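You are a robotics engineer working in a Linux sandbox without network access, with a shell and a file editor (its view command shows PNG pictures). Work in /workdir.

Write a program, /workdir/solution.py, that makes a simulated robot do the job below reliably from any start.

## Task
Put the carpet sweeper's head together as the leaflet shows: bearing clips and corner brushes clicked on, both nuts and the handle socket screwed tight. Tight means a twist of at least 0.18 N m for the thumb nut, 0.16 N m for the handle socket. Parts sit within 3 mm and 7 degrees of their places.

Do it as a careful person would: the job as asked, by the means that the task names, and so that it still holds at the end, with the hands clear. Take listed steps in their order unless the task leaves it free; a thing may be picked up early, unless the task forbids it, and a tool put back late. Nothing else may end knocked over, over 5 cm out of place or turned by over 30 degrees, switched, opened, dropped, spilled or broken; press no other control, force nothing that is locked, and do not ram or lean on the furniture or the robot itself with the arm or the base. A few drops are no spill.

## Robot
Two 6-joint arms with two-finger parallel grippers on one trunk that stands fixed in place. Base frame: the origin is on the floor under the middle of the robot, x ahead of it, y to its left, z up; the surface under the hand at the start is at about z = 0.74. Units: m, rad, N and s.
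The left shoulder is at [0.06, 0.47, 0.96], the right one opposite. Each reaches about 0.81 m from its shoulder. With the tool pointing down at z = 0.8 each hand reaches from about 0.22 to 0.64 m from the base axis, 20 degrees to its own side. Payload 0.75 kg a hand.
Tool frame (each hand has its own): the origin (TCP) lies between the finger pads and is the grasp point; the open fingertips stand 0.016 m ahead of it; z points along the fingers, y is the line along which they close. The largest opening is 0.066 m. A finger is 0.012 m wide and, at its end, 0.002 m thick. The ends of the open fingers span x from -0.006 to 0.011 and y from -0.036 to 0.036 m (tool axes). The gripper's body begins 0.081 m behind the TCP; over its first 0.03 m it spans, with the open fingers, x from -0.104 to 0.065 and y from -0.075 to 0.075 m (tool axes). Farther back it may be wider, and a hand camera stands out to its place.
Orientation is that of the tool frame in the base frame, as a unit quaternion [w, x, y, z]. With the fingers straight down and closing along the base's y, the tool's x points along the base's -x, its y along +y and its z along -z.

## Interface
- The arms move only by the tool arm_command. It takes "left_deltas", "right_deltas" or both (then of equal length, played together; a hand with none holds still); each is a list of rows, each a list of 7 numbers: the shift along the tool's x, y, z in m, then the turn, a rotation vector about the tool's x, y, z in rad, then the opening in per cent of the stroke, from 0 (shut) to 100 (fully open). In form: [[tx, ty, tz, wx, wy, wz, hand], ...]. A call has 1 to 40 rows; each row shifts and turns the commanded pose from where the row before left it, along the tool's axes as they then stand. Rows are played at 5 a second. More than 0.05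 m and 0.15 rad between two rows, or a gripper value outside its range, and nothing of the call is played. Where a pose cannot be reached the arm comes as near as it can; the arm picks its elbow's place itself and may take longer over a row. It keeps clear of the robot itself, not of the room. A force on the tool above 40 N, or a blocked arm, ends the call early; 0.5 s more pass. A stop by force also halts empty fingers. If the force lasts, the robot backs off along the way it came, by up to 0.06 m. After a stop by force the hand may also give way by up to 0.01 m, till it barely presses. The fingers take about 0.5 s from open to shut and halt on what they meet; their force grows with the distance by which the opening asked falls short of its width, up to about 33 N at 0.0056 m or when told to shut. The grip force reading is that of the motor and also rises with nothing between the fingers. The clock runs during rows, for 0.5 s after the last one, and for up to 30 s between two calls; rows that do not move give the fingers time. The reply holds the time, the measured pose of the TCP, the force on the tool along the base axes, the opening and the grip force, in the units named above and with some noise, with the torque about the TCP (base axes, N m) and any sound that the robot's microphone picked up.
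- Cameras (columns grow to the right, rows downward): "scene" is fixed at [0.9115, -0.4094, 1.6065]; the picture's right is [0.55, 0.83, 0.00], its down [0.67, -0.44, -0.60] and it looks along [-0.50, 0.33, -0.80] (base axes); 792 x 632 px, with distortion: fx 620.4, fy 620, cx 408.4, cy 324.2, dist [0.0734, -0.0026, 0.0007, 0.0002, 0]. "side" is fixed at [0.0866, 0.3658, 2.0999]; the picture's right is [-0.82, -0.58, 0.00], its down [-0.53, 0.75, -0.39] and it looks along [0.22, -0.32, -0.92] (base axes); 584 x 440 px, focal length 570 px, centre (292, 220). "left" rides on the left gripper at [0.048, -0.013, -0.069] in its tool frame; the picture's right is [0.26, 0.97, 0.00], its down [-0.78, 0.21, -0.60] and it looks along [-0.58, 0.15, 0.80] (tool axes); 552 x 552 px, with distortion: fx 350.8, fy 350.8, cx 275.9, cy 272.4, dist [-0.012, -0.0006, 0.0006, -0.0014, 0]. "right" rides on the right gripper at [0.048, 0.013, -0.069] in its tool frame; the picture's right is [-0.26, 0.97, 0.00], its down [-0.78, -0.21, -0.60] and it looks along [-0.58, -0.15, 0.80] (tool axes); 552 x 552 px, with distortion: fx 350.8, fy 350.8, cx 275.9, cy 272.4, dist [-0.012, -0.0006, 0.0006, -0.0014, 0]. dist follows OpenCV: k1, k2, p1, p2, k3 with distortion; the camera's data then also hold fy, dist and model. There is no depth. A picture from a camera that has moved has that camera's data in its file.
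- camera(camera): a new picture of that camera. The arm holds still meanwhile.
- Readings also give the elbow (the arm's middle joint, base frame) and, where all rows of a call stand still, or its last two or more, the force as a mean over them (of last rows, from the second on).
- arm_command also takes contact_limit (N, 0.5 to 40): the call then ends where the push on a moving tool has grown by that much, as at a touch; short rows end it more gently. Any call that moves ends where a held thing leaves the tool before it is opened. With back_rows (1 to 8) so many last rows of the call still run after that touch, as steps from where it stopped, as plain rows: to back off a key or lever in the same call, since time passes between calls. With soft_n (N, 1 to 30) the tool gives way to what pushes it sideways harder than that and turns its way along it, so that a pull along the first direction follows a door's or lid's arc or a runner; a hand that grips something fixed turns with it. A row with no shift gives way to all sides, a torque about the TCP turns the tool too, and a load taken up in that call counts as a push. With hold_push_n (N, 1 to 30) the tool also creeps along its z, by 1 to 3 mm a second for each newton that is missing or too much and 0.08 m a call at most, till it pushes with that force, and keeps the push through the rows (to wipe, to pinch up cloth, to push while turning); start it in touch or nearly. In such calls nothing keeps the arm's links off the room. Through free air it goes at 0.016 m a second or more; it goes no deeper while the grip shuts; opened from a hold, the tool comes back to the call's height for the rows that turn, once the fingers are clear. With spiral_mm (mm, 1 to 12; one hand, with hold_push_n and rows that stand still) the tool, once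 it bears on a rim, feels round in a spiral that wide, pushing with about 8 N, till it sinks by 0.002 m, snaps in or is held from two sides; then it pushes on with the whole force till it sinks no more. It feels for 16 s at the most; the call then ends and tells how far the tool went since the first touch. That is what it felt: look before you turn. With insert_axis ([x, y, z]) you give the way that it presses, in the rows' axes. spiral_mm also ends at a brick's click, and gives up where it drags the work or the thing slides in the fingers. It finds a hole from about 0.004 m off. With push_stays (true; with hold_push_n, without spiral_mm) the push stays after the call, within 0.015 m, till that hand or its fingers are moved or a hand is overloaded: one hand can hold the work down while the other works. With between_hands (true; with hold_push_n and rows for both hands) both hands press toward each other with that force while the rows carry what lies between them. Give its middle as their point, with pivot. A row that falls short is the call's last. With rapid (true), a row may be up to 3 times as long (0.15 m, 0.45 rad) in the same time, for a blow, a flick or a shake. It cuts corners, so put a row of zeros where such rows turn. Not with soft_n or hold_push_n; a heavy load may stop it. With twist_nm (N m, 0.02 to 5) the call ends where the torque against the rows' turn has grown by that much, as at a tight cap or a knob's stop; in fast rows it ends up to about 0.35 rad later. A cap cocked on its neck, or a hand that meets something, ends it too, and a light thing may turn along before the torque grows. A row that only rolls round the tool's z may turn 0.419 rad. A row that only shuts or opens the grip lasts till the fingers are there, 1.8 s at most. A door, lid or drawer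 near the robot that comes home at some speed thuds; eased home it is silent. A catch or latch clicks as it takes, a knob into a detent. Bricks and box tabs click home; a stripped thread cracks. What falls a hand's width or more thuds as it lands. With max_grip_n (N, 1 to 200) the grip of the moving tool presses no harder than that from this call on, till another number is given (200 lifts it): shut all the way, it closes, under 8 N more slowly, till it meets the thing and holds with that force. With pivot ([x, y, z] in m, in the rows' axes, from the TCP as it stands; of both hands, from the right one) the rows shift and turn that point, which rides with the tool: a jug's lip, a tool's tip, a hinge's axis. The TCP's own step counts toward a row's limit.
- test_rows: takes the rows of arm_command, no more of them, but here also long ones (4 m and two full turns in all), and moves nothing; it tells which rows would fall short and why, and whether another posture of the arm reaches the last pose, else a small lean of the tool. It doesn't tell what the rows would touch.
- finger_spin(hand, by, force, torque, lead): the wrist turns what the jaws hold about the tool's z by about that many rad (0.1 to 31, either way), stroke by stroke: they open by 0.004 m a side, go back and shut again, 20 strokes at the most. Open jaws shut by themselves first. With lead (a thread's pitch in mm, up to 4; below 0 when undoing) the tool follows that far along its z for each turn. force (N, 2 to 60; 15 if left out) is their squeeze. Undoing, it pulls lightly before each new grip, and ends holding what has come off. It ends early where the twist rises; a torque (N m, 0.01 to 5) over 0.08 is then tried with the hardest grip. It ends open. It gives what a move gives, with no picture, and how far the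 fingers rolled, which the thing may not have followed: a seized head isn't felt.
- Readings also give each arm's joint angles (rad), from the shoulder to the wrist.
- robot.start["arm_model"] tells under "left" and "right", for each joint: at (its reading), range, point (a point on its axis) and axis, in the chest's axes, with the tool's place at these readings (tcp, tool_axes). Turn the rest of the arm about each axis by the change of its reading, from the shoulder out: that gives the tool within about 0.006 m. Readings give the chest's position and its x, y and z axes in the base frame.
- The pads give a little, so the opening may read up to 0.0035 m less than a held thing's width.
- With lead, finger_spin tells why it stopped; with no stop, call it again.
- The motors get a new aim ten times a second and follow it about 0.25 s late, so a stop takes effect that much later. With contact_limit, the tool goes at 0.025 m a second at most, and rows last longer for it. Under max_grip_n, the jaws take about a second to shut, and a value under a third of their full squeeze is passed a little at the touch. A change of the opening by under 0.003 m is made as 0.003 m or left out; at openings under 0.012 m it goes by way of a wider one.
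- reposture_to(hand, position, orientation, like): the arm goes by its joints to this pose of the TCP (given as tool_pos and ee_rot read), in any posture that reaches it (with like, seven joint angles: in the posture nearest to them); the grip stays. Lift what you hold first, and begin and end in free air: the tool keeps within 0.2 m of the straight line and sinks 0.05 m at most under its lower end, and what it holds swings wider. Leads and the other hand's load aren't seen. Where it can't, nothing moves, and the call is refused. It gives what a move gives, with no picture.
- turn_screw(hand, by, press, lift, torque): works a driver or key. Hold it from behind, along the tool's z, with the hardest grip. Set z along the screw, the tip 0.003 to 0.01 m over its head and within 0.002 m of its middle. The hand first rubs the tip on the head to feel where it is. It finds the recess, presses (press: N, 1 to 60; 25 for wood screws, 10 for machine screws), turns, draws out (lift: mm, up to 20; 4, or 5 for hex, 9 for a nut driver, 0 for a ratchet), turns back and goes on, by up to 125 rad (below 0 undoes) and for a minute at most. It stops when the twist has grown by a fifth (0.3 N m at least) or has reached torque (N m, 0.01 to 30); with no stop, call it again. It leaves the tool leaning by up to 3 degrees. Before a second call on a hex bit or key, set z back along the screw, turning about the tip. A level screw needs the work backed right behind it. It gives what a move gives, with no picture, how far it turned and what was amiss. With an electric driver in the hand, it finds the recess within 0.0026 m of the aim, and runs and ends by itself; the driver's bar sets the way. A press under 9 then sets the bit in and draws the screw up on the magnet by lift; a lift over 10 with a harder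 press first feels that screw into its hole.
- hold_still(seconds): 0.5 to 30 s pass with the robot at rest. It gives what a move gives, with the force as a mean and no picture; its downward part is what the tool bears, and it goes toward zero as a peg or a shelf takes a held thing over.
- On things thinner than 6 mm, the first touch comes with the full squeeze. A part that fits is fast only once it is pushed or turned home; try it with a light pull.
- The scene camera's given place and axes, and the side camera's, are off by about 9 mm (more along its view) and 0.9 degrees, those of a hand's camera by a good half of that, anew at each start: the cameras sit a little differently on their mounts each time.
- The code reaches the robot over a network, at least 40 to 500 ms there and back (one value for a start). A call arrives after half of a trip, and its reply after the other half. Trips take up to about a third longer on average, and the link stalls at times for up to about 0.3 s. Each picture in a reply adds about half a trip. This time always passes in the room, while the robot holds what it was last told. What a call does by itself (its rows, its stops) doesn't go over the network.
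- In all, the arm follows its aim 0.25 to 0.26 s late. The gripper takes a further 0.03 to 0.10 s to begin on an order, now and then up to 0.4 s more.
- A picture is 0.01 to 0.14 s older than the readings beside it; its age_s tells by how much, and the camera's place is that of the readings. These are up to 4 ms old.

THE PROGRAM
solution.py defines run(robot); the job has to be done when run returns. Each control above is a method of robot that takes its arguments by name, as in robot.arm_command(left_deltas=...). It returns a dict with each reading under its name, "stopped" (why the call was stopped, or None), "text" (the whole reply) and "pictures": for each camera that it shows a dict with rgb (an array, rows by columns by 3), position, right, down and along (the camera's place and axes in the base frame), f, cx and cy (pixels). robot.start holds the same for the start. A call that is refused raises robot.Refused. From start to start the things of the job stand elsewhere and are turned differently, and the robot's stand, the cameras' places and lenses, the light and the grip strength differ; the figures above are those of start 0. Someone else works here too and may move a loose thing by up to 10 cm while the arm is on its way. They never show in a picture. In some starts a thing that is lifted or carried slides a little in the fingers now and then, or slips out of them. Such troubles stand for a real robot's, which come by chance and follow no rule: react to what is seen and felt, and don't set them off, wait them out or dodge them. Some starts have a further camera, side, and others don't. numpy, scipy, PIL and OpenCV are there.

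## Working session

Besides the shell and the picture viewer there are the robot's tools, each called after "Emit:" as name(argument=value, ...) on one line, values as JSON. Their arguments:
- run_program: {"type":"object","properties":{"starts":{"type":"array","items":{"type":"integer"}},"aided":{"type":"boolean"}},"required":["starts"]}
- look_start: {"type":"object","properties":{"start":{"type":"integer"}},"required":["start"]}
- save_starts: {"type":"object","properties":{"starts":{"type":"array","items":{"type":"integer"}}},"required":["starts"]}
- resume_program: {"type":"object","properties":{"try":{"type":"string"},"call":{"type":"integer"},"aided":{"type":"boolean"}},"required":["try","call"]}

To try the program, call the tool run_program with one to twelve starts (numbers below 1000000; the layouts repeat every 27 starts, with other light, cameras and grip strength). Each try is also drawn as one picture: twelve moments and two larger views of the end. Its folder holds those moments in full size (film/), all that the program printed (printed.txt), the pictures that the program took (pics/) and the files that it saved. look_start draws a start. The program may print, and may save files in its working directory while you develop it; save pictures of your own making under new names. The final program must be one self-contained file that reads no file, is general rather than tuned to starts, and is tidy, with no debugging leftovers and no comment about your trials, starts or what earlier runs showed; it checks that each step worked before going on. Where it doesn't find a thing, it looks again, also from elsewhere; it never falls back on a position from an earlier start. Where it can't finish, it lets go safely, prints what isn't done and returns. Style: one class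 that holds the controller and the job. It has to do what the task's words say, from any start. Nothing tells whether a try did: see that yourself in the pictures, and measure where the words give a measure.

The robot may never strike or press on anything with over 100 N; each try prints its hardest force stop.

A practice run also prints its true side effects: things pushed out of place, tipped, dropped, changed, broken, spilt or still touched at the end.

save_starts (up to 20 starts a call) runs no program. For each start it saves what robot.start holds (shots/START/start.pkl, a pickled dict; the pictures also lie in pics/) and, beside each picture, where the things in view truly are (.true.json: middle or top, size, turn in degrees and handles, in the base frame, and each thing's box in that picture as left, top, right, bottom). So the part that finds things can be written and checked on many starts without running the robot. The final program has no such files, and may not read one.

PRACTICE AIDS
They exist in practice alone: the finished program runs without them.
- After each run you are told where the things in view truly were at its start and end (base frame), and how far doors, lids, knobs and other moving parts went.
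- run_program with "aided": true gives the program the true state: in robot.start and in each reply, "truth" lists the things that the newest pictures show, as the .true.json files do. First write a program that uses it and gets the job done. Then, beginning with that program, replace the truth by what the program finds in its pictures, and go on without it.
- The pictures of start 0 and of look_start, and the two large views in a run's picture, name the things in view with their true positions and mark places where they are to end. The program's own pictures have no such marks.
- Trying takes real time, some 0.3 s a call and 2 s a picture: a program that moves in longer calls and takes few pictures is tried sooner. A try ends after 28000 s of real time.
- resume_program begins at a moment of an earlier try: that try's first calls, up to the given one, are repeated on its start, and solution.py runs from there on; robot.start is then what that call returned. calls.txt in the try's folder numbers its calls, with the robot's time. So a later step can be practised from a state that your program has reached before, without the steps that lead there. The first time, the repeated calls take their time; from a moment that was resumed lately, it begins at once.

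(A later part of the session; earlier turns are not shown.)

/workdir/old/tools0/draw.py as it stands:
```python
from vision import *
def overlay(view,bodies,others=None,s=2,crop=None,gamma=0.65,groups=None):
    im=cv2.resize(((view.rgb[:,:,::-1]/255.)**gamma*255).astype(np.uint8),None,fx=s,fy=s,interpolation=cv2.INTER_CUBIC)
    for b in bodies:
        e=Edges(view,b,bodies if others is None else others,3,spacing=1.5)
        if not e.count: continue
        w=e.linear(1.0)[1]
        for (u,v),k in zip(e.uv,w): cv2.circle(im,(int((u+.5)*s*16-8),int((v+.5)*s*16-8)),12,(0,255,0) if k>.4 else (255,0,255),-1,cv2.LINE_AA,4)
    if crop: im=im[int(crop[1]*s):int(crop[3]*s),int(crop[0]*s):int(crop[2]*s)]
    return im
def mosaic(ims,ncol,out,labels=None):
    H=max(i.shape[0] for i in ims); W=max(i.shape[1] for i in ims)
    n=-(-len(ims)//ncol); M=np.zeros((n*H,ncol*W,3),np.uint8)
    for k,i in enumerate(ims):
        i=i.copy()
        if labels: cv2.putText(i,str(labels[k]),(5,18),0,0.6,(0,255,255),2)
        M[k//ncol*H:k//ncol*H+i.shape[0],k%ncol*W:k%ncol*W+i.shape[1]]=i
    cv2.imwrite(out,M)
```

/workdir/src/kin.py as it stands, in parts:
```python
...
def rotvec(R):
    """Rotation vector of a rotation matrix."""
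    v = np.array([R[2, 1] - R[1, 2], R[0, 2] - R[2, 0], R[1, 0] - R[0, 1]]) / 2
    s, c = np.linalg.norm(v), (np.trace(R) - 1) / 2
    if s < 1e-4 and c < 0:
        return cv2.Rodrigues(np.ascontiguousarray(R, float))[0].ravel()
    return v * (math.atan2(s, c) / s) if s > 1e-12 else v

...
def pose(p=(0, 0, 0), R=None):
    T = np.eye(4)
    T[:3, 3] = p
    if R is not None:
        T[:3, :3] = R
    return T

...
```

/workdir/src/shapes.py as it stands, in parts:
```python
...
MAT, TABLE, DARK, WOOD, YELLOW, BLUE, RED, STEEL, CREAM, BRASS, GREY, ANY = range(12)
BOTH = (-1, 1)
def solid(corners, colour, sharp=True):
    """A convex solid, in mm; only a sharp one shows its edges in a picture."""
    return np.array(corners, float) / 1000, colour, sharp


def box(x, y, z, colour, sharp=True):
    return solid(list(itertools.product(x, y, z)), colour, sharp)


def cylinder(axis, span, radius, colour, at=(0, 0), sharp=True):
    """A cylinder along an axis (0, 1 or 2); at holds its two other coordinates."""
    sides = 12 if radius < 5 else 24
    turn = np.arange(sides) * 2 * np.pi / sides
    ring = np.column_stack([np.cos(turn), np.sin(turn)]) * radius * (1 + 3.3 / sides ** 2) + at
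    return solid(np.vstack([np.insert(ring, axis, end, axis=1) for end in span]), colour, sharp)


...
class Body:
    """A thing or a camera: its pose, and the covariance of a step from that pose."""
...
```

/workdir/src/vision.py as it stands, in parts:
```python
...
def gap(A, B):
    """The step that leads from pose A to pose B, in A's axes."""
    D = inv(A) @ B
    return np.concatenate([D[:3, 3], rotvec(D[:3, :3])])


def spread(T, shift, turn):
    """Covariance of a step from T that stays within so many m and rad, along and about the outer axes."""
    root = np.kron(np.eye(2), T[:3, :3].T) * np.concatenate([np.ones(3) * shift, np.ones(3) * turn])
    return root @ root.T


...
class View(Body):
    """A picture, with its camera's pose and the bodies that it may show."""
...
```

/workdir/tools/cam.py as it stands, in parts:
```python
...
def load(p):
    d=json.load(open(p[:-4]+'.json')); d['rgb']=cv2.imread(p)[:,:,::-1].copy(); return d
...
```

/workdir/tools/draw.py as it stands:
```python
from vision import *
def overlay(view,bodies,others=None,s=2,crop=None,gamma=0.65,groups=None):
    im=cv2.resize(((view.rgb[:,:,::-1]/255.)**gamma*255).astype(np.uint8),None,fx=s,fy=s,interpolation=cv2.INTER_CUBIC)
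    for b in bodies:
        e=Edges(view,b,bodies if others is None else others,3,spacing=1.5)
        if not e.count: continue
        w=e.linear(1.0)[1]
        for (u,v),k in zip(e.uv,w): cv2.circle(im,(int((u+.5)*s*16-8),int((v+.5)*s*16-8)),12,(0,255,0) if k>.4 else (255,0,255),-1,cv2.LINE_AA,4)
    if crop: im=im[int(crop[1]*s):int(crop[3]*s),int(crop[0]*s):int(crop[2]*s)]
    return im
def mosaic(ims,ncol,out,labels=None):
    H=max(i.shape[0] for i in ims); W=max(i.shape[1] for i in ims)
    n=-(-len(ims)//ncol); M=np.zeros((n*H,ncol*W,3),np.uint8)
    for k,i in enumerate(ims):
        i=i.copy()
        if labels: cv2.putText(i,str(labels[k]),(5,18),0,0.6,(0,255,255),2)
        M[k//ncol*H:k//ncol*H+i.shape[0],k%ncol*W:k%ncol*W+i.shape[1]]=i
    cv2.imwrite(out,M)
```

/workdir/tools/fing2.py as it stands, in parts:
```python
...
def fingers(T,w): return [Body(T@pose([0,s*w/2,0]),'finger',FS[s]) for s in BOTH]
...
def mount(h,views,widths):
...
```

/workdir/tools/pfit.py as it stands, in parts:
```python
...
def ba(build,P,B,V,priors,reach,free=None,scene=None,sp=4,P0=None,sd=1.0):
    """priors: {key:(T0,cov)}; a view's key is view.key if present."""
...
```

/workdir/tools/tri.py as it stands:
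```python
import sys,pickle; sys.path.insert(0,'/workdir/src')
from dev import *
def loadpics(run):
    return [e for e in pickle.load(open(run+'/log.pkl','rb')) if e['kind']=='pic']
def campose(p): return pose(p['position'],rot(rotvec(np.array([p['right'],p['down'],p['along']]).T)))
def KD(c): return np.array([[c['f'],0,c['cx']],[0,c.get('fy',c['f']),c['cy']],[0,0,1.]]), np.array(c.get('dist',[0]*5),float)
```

View /workdir/v/a.png

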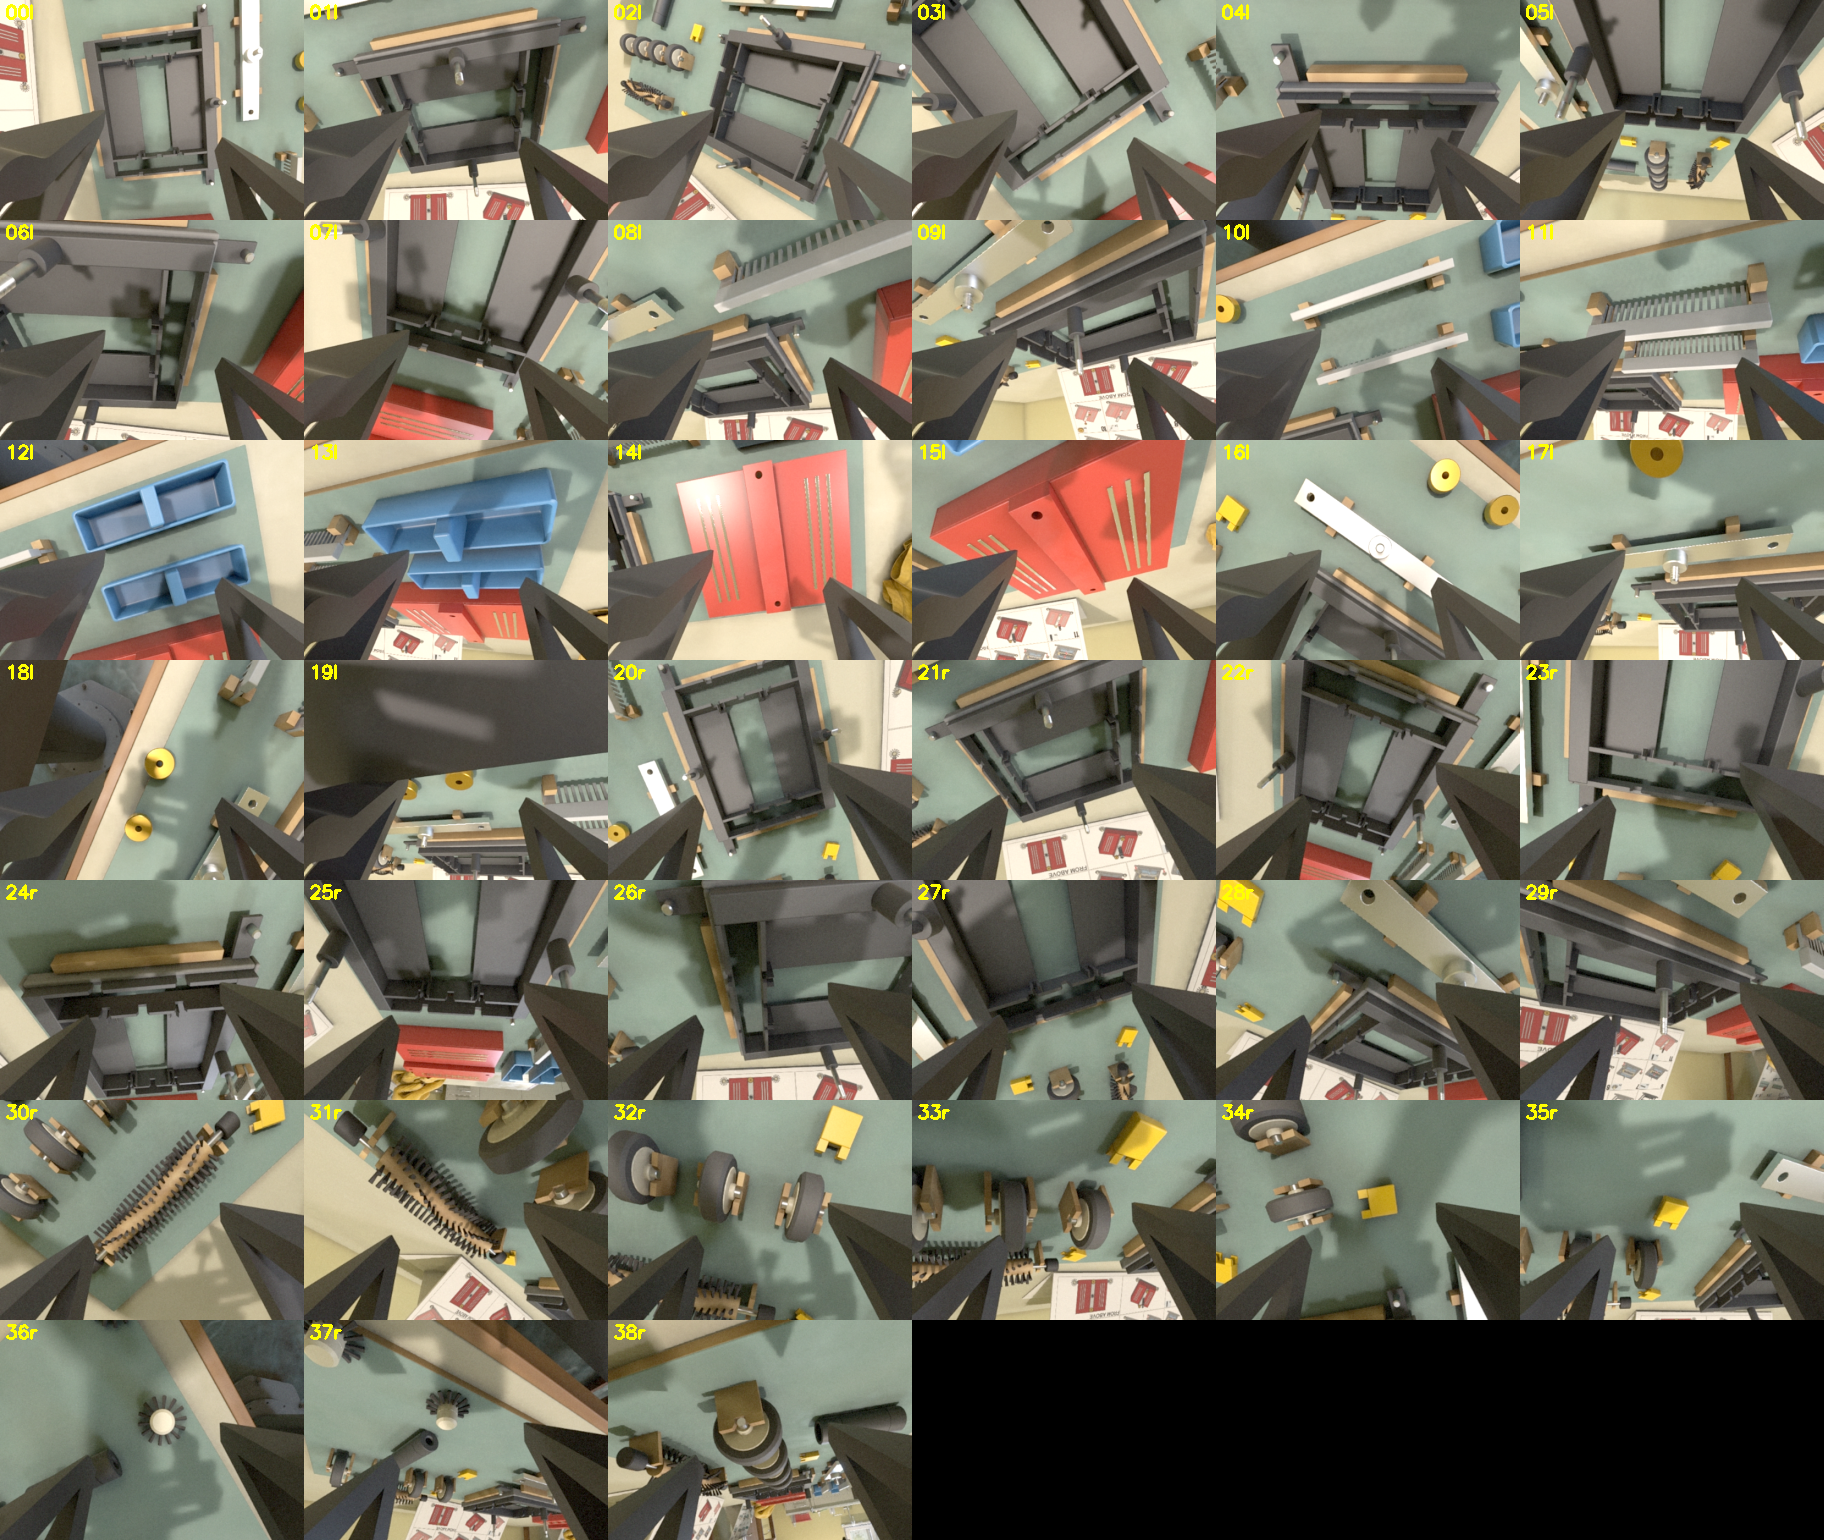

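```bash
cd /workdir; cat > tools/zz.py <<'E'
import sys,cv2,numpy as np
# zz.py out ncol size  file:x0,y0,x1,y1[:gain] ... (each crop scaled to width=size)
out,ncol,size=sys.argv[1],int(sys.argv[2]),int(sys.argv[3]); ims=[]
for a in sys.argv[4:]:
    f,b,*g=a.split(':'); x0,y0,x1,y1=map(int,b.split(',')); im=cv2.imread(f)[y0:y1,x0:x1]/255.*(float(g[0]) if g else 1.1)
    s=size/(x1-x0); ims.append((np.clip(cv2.resize(np.clip(im,0,1)**.7,None,fx=s,fy=s,interpolation=cv2.INTER_CUBIC),0,1)*255).astype(np.uint8)[:,:size])
rows=[ims[i:i+ncol] for i in range(0,len(ims),ncol)]; R=[]
for r in rows:
    H=max(i.shape[0] for i in r); R.append(np.hstack([np.pad(i,((0,H-i.shape[0]),(0,size-i.shape[1]),(0,0))) for i in r]+[np.zeros((H,size,3),np.uint8)]*(ncol-len(r))))
cv2.imwrite(out,np.vstack(R))
E
p=runs/005_start3/p; python tools/zz.py v/a.png 3 600 $p/33r.png:330,10,480,140 $p/32r.png:350,0,480,120 $p/30r.png:380,0,552,110 $p/07l.png:140,130,340,280:3 $p/27r.png:170,170,400,300:3.5 $p/05l.png:160,140,360,240:3.5 $p/08l.png:180,20,380,180 $p/13l.png:260,40,470,210 $p/37r.png:150,110,320,280:2
```

```text
(no output)
```

View /workdir/v/a.png

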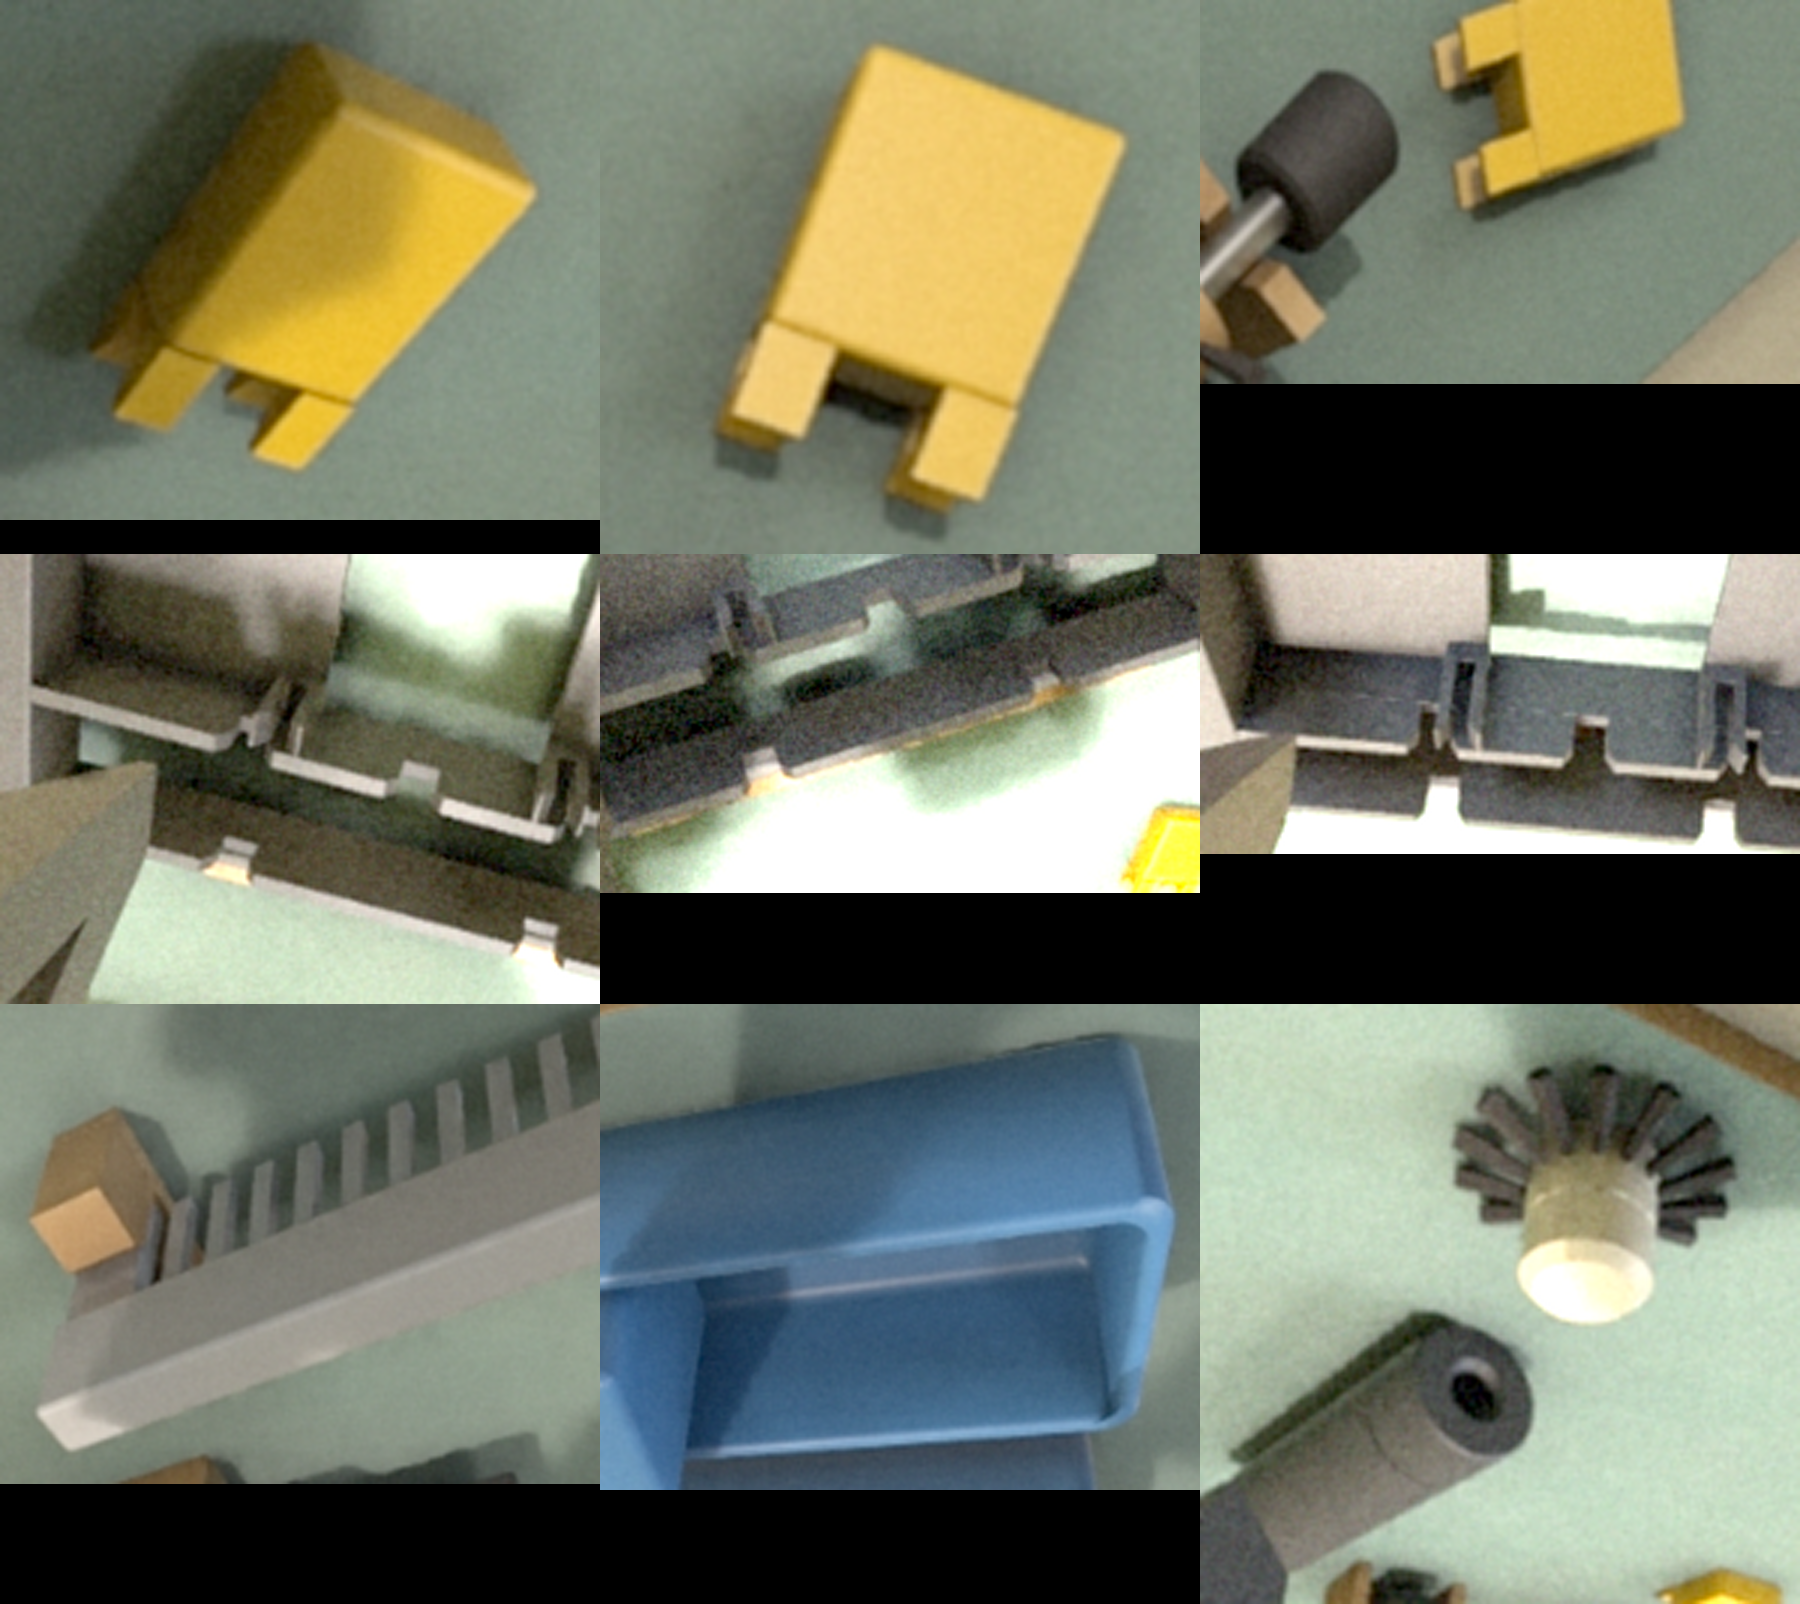

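```bash
cd /workdir; cat > tools/models1.py <<'E'
from vision import *
P=dict(bx=88,by=100,H=34.6,S=95.7,px=80,py=127,pz=26,pr=2.8,bl=65,bo=113,bI=105,bh=15.6,no=101,ni=93,nl=84,bi=72,iw=70,iw2=73.2,ow=97,ex=87,ex2=73,ey=134,ez=14.6,ws=32,w=3.2,w0=3.2,ch=3,sz=23.7,wb=9.5,fx=22.3,fz=11.5,
 cr=6.8,cz=60.6,sr=2.8,bp=3.9,b0=12,b1=23.8,g0=22,g1=24,g2=29,g3=31,gy=64,gz=35,
 mx0=-240,mx1=120,my=440,mt=8,
 wcx=-30,wcy=-220,wcw=14,wc0=11.4,wc1=15.5,wch=27.8,rcx=60,rcy=-310,rcw=14,rc0=69,rc1=73,rch=27.9,
 ycx=-145,ycy=-60,yci=13,ycw=20,yc0=45,yc1=55,ych=10,ycH=14,ccx=-145,ccy=160,cc0=58,cc1=68,ccw=12,ccg=2.5,cch=18,
 rr=10,rl=63,ra=2.5,rcr=7.6,rcl=78,wr=23,wr2=21,ww=7,ww2=5,whr=16,whw=7.5,wbr=5.3,wbw=11,wa=2.5,
 kz=7.4,kx=4.8,ky=2,ky2=3.8,kl=11,kly=4.5,ph=32,pt=2.6,ptw=5.8,ptx=15,pbx=17,pby=66.5,cb=25,cpl=69,cpt=1.5,cpi=57,hr=9,hz=6,hh=36.5,hw=17,hx=92.2,hy=104.3,hhr=3.9,hrx=92.5,yt=7.7,ybr=10.8,ybz=19.8,ysr=3.,yhr=3.7,nr=13.1,nh=3,nz=7,kr=11,kL=35,kh=4,kH=8)
def mirrored(solids,*axes):
    for k in axes: solids=solids+[(c*np.where(np.arange(3)==k,-1,1),*rest) for c,*rest in solids]
    return solids
def build(P):
    class p: pass
    for k,v in P.items(): setattr(p,k,v)
    S={}
    def wall(x0,x1,y,cut0,cut1):
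        outline=[(x0,p.sz),(x1,p.sz),(x0,p.H-p.ch),(x1,p.H-p.ch),(x0+cut0*p.ch,p.H),(x1-cut1*p.ch,p.H)]
        return solid([(x,v,z) for x,z in outline for v in y],DARK)
    inner,outer=(p.iw,p.iw2),(p.ow,p.by)
    quarter=[wall(p.ws+p.w,p.bi,inner,1,0),wall(p.ws+p.w,p.bi,outer,1,0),wall(p.w0,p.ws-p.w,inner,1,1),
             box((p.g0,p.g1),(p.gy,p.iw),(p.fz,p.gz),DARK),box((p.g2,p.g3),(p.gy,p.iw),(p.fz,p.gz),DARK)]
    ends=[box((p.bi,p.bx),(-p.by,p.by),(p.wb,p.H),DARK),box((p.fx,p.bi),(-p.iw,p.iw),(p.wb,p.fz),DARK),cylinder(2,(p.H,p.cz),p.cr,DARK,(80,0)),cylinder(2,(p.cz,p.S),p.sr,STEEL,(80,0)),
          box((p.bx,p.bx+p.bp),(-p.by-p.bp,p.by+p.bp),(p.b0,p.b1),DARK)]
    sides=[box((-p.ex,-p.ex2),(p.by,p.ey),(p.wb,p.ez),DARK),cylinder(2,(p.ez,p.pz),p.pr,STEEL,(-p.px,p.py)),box((-p.bx,p.bx),(p.by,p.by+p.bp),(p.b0,p.b1),DARK),
           box((-p.bi,p.bi),inner,(p.wb,p.sz),DARK),box((-p.bi,p.bi),outer,(p.wb,p.sz),DARK),wall(p.w-p.ws,p.ws-p.w,outer,1,1)]
    S['frame']=mirrored(quarter,0,1)+mirrored(ends,0)+mirrored(sides,1)
    m=[box((p.mx0,p.mx1),(-p.my,p.my),(-0.4,0),MAT),box((p.mx0,p.mx1),(-p.my,p.my),(-p.mt,-0.4),WOOD)]
    for s in BOTH:
        m+=[box((s*p.ni,s*p.no),(-p.nl,p.nl),(0,p.bh),WOOD),box((-p.bl,p.bl),(s*p.bI,s*p.bo),(0,p.bh),WOOD)]
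        m+=[box((p.wcx-p.wcw,p.wcx+p.wcw),(p.wcy-58*i+s*p.wc0,p.wcy-58*i+s*p.wc1),(0,p.wch),WOOD) for i in range(4)]
        m+=[box((p.rcx-p.rcw,p.rcx+p.rcw),(p.rcy+s*p.rc0,p.rcy+s*p.rc1),(0,p.rch),WOOD),box((p.ycx-p.yci,p.ycx+p.yci),(p.ycy+s*p.yc0,p.ycy+s*p.yc1),(0,p.ych),WOOD)]
        m+=[box((p.ycx+t*p.yci,p.ycx+t*p.ycw),(p.ycy+s*p.yc0,p.ycy+s*p.yc1),(0,p.ycH),WOOD) for t in BOTH]
        m+=[box((p.ccx-60*i+t*p.ccg,p.ccx-60*i+t*p.ccw),(p.ccy+s*p.cc0,p.ccy+s*p.cc1),(0,p.cch),WOOD) for i in range(2) for t in BOTH]
    S['board']=m
    S['roller']=[cylinder(1,(-p.rl,p.rl),p.rr,WOOD),cylinder(1,(-80,80),p.ra,STEEL),cylinder(1,(-p.rl+2,p.rl-2),19,ANY,sharp=False)]+mirrored([cylinder(1,(p.rcl,92),p.rcr,DARK)],1)
    tyre=solid(np.vstack([cylinder(1,(-p.ww,p.ww),p.wr2,DARK)[0],cylinder(1,(-p.ww2,p.ww2),p.wr,DARK)[0]])*1000,DARK)
    S['wheel']=[tyre,cylinder(1,(-p.whw,p.whw),p.whr,CREAM),cylinder(1,(-p.wbw,p.wbw),p.wbr,CREAM),cylinder(1,(-14.5,14.5),p.wa,STEEL)]
    leg=solid([(x,y,z) for x in(p.kx,p.kl) for y,z in((p.ky,p.kz-14),(p.kly,p.kz-14),(p.ky2,-14),(p.kly,-14))],YELLOW)
    S['clip']=[box((-p.kl,p.kl),(-p.kly,p.kly),(p.kz-14,14),YELLOW)]+mirrored([leg],0,1)
    r=p.ph-23
    S['pan']=[box((-p.pbx,p.pbx),(-p.pby,p.pby),(-23,-21),BLUE),box((-p.ptx,p.ptx),(-p.ptw,p.ptw),(-21,23),BLUE)]
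    S['pan']+=mirrored([solid([(x-t,s*y,z) for x,y,z in((p.pbx,p.pby,-21),(19,68.5,r)) for t in(0,p.pt) for s in BOTH],BLUE)],0)
    S['pan']+=mirrored([solid([(s*x,y-t,z) for x,y,z in((p.pbx,p.pby,-21),(19,68.5,r)) for t in(0,p.pt) for s in BOTH],BLUE)],1)
    S['comb']=[box((-3.5,3.5),(-69,69),(p.cb-20,20),GREY),box((-p.cpt,p.cpt),(-p.cpi,p.cpi),(-14,p.cb-20),ANY,False)]+mirrored([box((-p.cpt,p.cpt),(p.cpi,p.cpl),(-20,p.cb-20),GREY)],1)
    S['brush']=[cylinder(2,(p.hz-11,11),p.hr,CREAM),cylinder(2,(-11,-5),18,ANY,sharp=False)]
    S['hood']=[box((-p.hx,p.hx),(-p.hy,p.hy),(-24.5,p.hh-24.5),RED),box((-p.hrx,p.hrx),(-p.hw,p.hw),(p.hh-24.5,24.5),RED)]+mirrored([cylinder(2,(24,24.7),p.hhr,ANY,(80,0))],0)
    S['yoke']=[box((-12,12),(-92,92),(-17,p.yt-17),STEEL),cylinder(2,(p.yt-17,p.ybz-17),p.ybr,STEEL),cylinder(2,(p.ybz-17,17),p.ysr,STEEL)]+mirrored([cylinder(2,(p.yt-17.5,p.yt-16.8),p.yhr,ANY,(0,80))],1)
    S['nut']=[cylinder(2,(-p.nz,p.nz),p.nr,BRASS),cylinder(2,(-p.nz-.2,p.nz+.2),p.nh,ANY)]
    S['socket']=[cylinder(2,(-p.kL,p.kL),p.kr,DARK),cylinder(2,(-p.kL-.2,0),p.kh,ANY),cylinder(2,(0,p.kL+.2),p.kH,ANY)]
    return S
E
cat > tools/fit2.py <<'E'
import sys; sys.path[:0]=['/workdir/tools','/workdir/src']
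from fing2 import *
from models1 import *
E=loadpics('runs/005_start3')[:39]
_,VT,BT=pickle.load(open('v/ba1.pkl','rb'))
kinds='board frame roller wheel wheel wheel wheel pan pan comb comb hood yoke nut brush brush clip clip'.split()
O=pose([.51,.025,.748]); B=[Body(inv(O)@T,k) for T,k in zip(BT,kinds)]; B[0].T=np.eye(4)
truth={2:(.57,-.285,.773),7:(.302,.365,.771),8:(.372,.365,.771),9:(.305,.185,.771),10:(.365,.185,.771),11:(.52,.325,.7725),12:(.365,-.035,.775),13:(.272,.041,.755),14:(.295,-.294,.759),15:(.277,-.386,.759),16:(.426,-.182,.7525),17:(.587,-.16,.7525)}
truth.update({3+i:(.4795,-.195-.058*i,.773) for i in range(4)})
V=[View(e['pic']) for e in E]; M={}
for h in('left','right'):
    vs=[v for v,e in zip(V,E) if e['c']==h][:6]; M[h]=mount(h,vs,[.066]*6)[0]; print(h,gap(CAM[h],M[h])*1000)
for v,e,T in zip(V,E,VT): v.key=v; v.T=inv(O)@T; v.hand=e['c']
pri={b:(b.T.copy(),spread(b.T,.002,.01)) for b in B}
for i,p in truth.items():
    T=B[i].T.copy(); T[:3,3]=np.array(p)-O[:3,3]; pri[B[i]]=(T,spread(T,[.0004,.0004,.0003],.01))
pri[B[0]]=(np.eye(4),spread(np.eye(4),1e-5,1e-5)); pri[B[1]]=(np.eye(4),spread(np.eye(4),[.002,.002,1e-5],[1e-4,1e-4,.01]))
for v in V: pri[v]=(v.T.copy(),spread(v.T,.003,.012))
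if __name__=='__main__':
    P0=dict(P)
    for reach in(5,4,3,3): sd=ba(build,P,B,V,pri,reach,None,lambda v:B+fingers(v.T@inv(M[v.hand]),.066),P0=P0,sd=1.5)
    print({k:(round(float(P[k]),1) if sd[k]<.5 else '~%.1f'%P[k]) for k in P})
    for b in B: print(b.kind,b.T[:3,3]*1000,rotvec(b.T[:3,:3]))
    pickle.dump((P,[v.T for v in V],[b.T for b in B],M),open('v/ba2.pkl','wb'))
    ids=[4,7,8,13,15,17,30,33,38]
    mosaic([overlay(V[i],B,B+fingers(V[i].T@inv(M[V[i].hand]),.066),s=1.15) for i in ids],3,'v/a.png',ids)
E
time python tools/fit2.py
```

```text
left [ -6.0839  -0.8746 -11.2813  13.4146  -1.8495   8.7064]
right [-1.313  -1.9805 -0.132  -6.3461  2.7054  5.1615]
5 0.711
4 0.715
3 0.716
3 0.715
{'bx': 87.9, 'by': 100.1, 'H': 34.8, 'S': 95.7, 'px': 80.0, 'py': 127.1, 'pz': 26.0, 'pr': 2.8, 'bl': 65.0, 'bo': 112.8, 'bI': 105.0, 'bh': 15.6, 'no': 100.8, 'ni': 93.0, 'nl': 83.8, 'bi': 72.2, 'iw': 70.0, 'iw2': 73.2, 'ow': 97.0, 'ex': 86.8, 'ex2': 73.2, 'ey': 133.9, 'ez': 14.7, 'ws': 32.0, 'w': 3.4, 'w0': 3.5, 'ch': 2.1, 'sz': 23.8, 'wb': 10.0, 'fx': 22.5, 'fz': 11.5, 'cr': 6.9, 'cz': 60.7, 'sr': 2.8, 'bp': 3.8, 'b0': 11.8, 'b1': 23.8, 'g0': 22.1, 'g1': 24.2, 'g2': 31.1, 'g3': 31.1, 'gy': 64.1, 'gz': 35.0, 'mx0': -240.2, 'mx1': 119.9, 'my': 440.1, 'mt': 6.9, 'wcx': -30.1, 'wcy': -220.3, 'wcw': 14.1, 'wc0': 11.4, 'wc1': 15.5, 'wch': 27.9, 'rcx': 60.1, 'rcy': -310.4, 'rcw': 13.9, 'rc0': 69.5, 'rc1': 73.7, 'rch': 27.9, 'ycx': -145.2, 'ycy': -60.0, 'yci': '~13.1', 'ycw': 20.0, 'yc0': 45.1, 'yc1': 55.0, 'ych': '~10.0', 'ycH': 9.6, 'ccx': -145.1, 'ccy': 160.0, 'cc0': 58.0, 'cc1': 68.1, 'ccw': 12.0, 'ccg': 1.4, 'cch': 17.9, 'rr': 8.9, 'rl': 62.2, 'ra': 2.7, 'rcr': 7.7, 'rcl': 78.2, 'wr': 23.0, 'wr2': 21.1, 'ww': 7.1, 'ww2': 5.1, 'whr': 15.9, 'whw': 7.0, 'wbr': 5.3, 'wbw': 11.2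, 'wa': 0.8, 'kz': 7.3, 'kx': 4.9, 'ky': 3.9, 'ky2': 4.1, 'kl': 10.9, 'kly': 4.1, 'ph': 31.8, 'pt': 2.5, 'ptw': 5.7, 'ptx': 15.0, 'pbx': 16.9, 'pby': 66.3, 'cb': 25.0, 'cpl': 69.0, 'cpt': 1.5, 'cpi': 57.0, 'hr': 9.1, 'hz': 7.6, 'hh': 36.5, 'hw': 16.9, 'hx': 92.3, 'hy': 104.3, 'hhr': 4.1, 'hrx': 92.8, 'yt': 7.6, 'ybr': 10.8, 'ybz': 19.5, 'ysr': 3.3, 'yhr': 3.8, 'nr': 13.0, 'nh': 3.1, 'nz': 5.5, 'kr': '~11.0', 'kL': '~35.0', 'kh': '~4.0', 'kH': '~8.0'}
board [0.0011 0.0009 0.003 ] [-0.  0.  0.]
frame [-0.1758  0.0169  0.    ] [-0.     -0.     -0.0002]
roller [  59.8256 -310.4393   24.7954] [-0.0006 -0.0003  0.0012]
wheel [ -30.5893 -220.2486   24.8212] [-0.002  -0.0003 -0.0002]
wheel [ -30.5067 -278.0798   24.9003] [-0.0039 -0.0002  0.0037]
wheel [ -30.6288 -336.3411   24.7018] [-0.0036 -0.0012  0.0004]
wheel [ -30.6749 -394.5781   24.4   ] [ 0.0127 -0.0005  0.0014]
pan [-207.8249  340.4368   22.827 ] [-0.0013 -0.0085  0.0015]
pan [-137.9419  340.3765   22.9021] [-0.0011 -0.0021 -0.0002]
comb [-204.9607  160.1387   22.5781] [ 0.0036 -0.0121 -0.0007]
comb [-145.0788  160.0763   22.6605] [ 0.001  -0.007  -0.0008]
hood [ 10.1421 300.3431  24.6157] [-0.0007 -0.0008  0.0004]
yoke [-145.2128  -60.0539   26.9708] [-0.0003 -0.0032 -0.0003]
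nut [-238.4126   15.7243    7.7841] [0.0001 0.0029 0.0002]
brush [-215.2483 -319.1183   10.3258] [ 0.0012 -0.0029 -0.0001]
brush [-233.62   -411.2066   10.4556] [-0.0005 -0.007  -0.0001]
clip [ -83.9841 -207.1898    4.4499] [ 1.1666 -1.2887 -1.2717]
clip [  77.0664 -185.3176    4.5356] [0.4612 1.97   1.9549]
real	0m21.955s
user	0m40.321s
sys	0m0.448s
```

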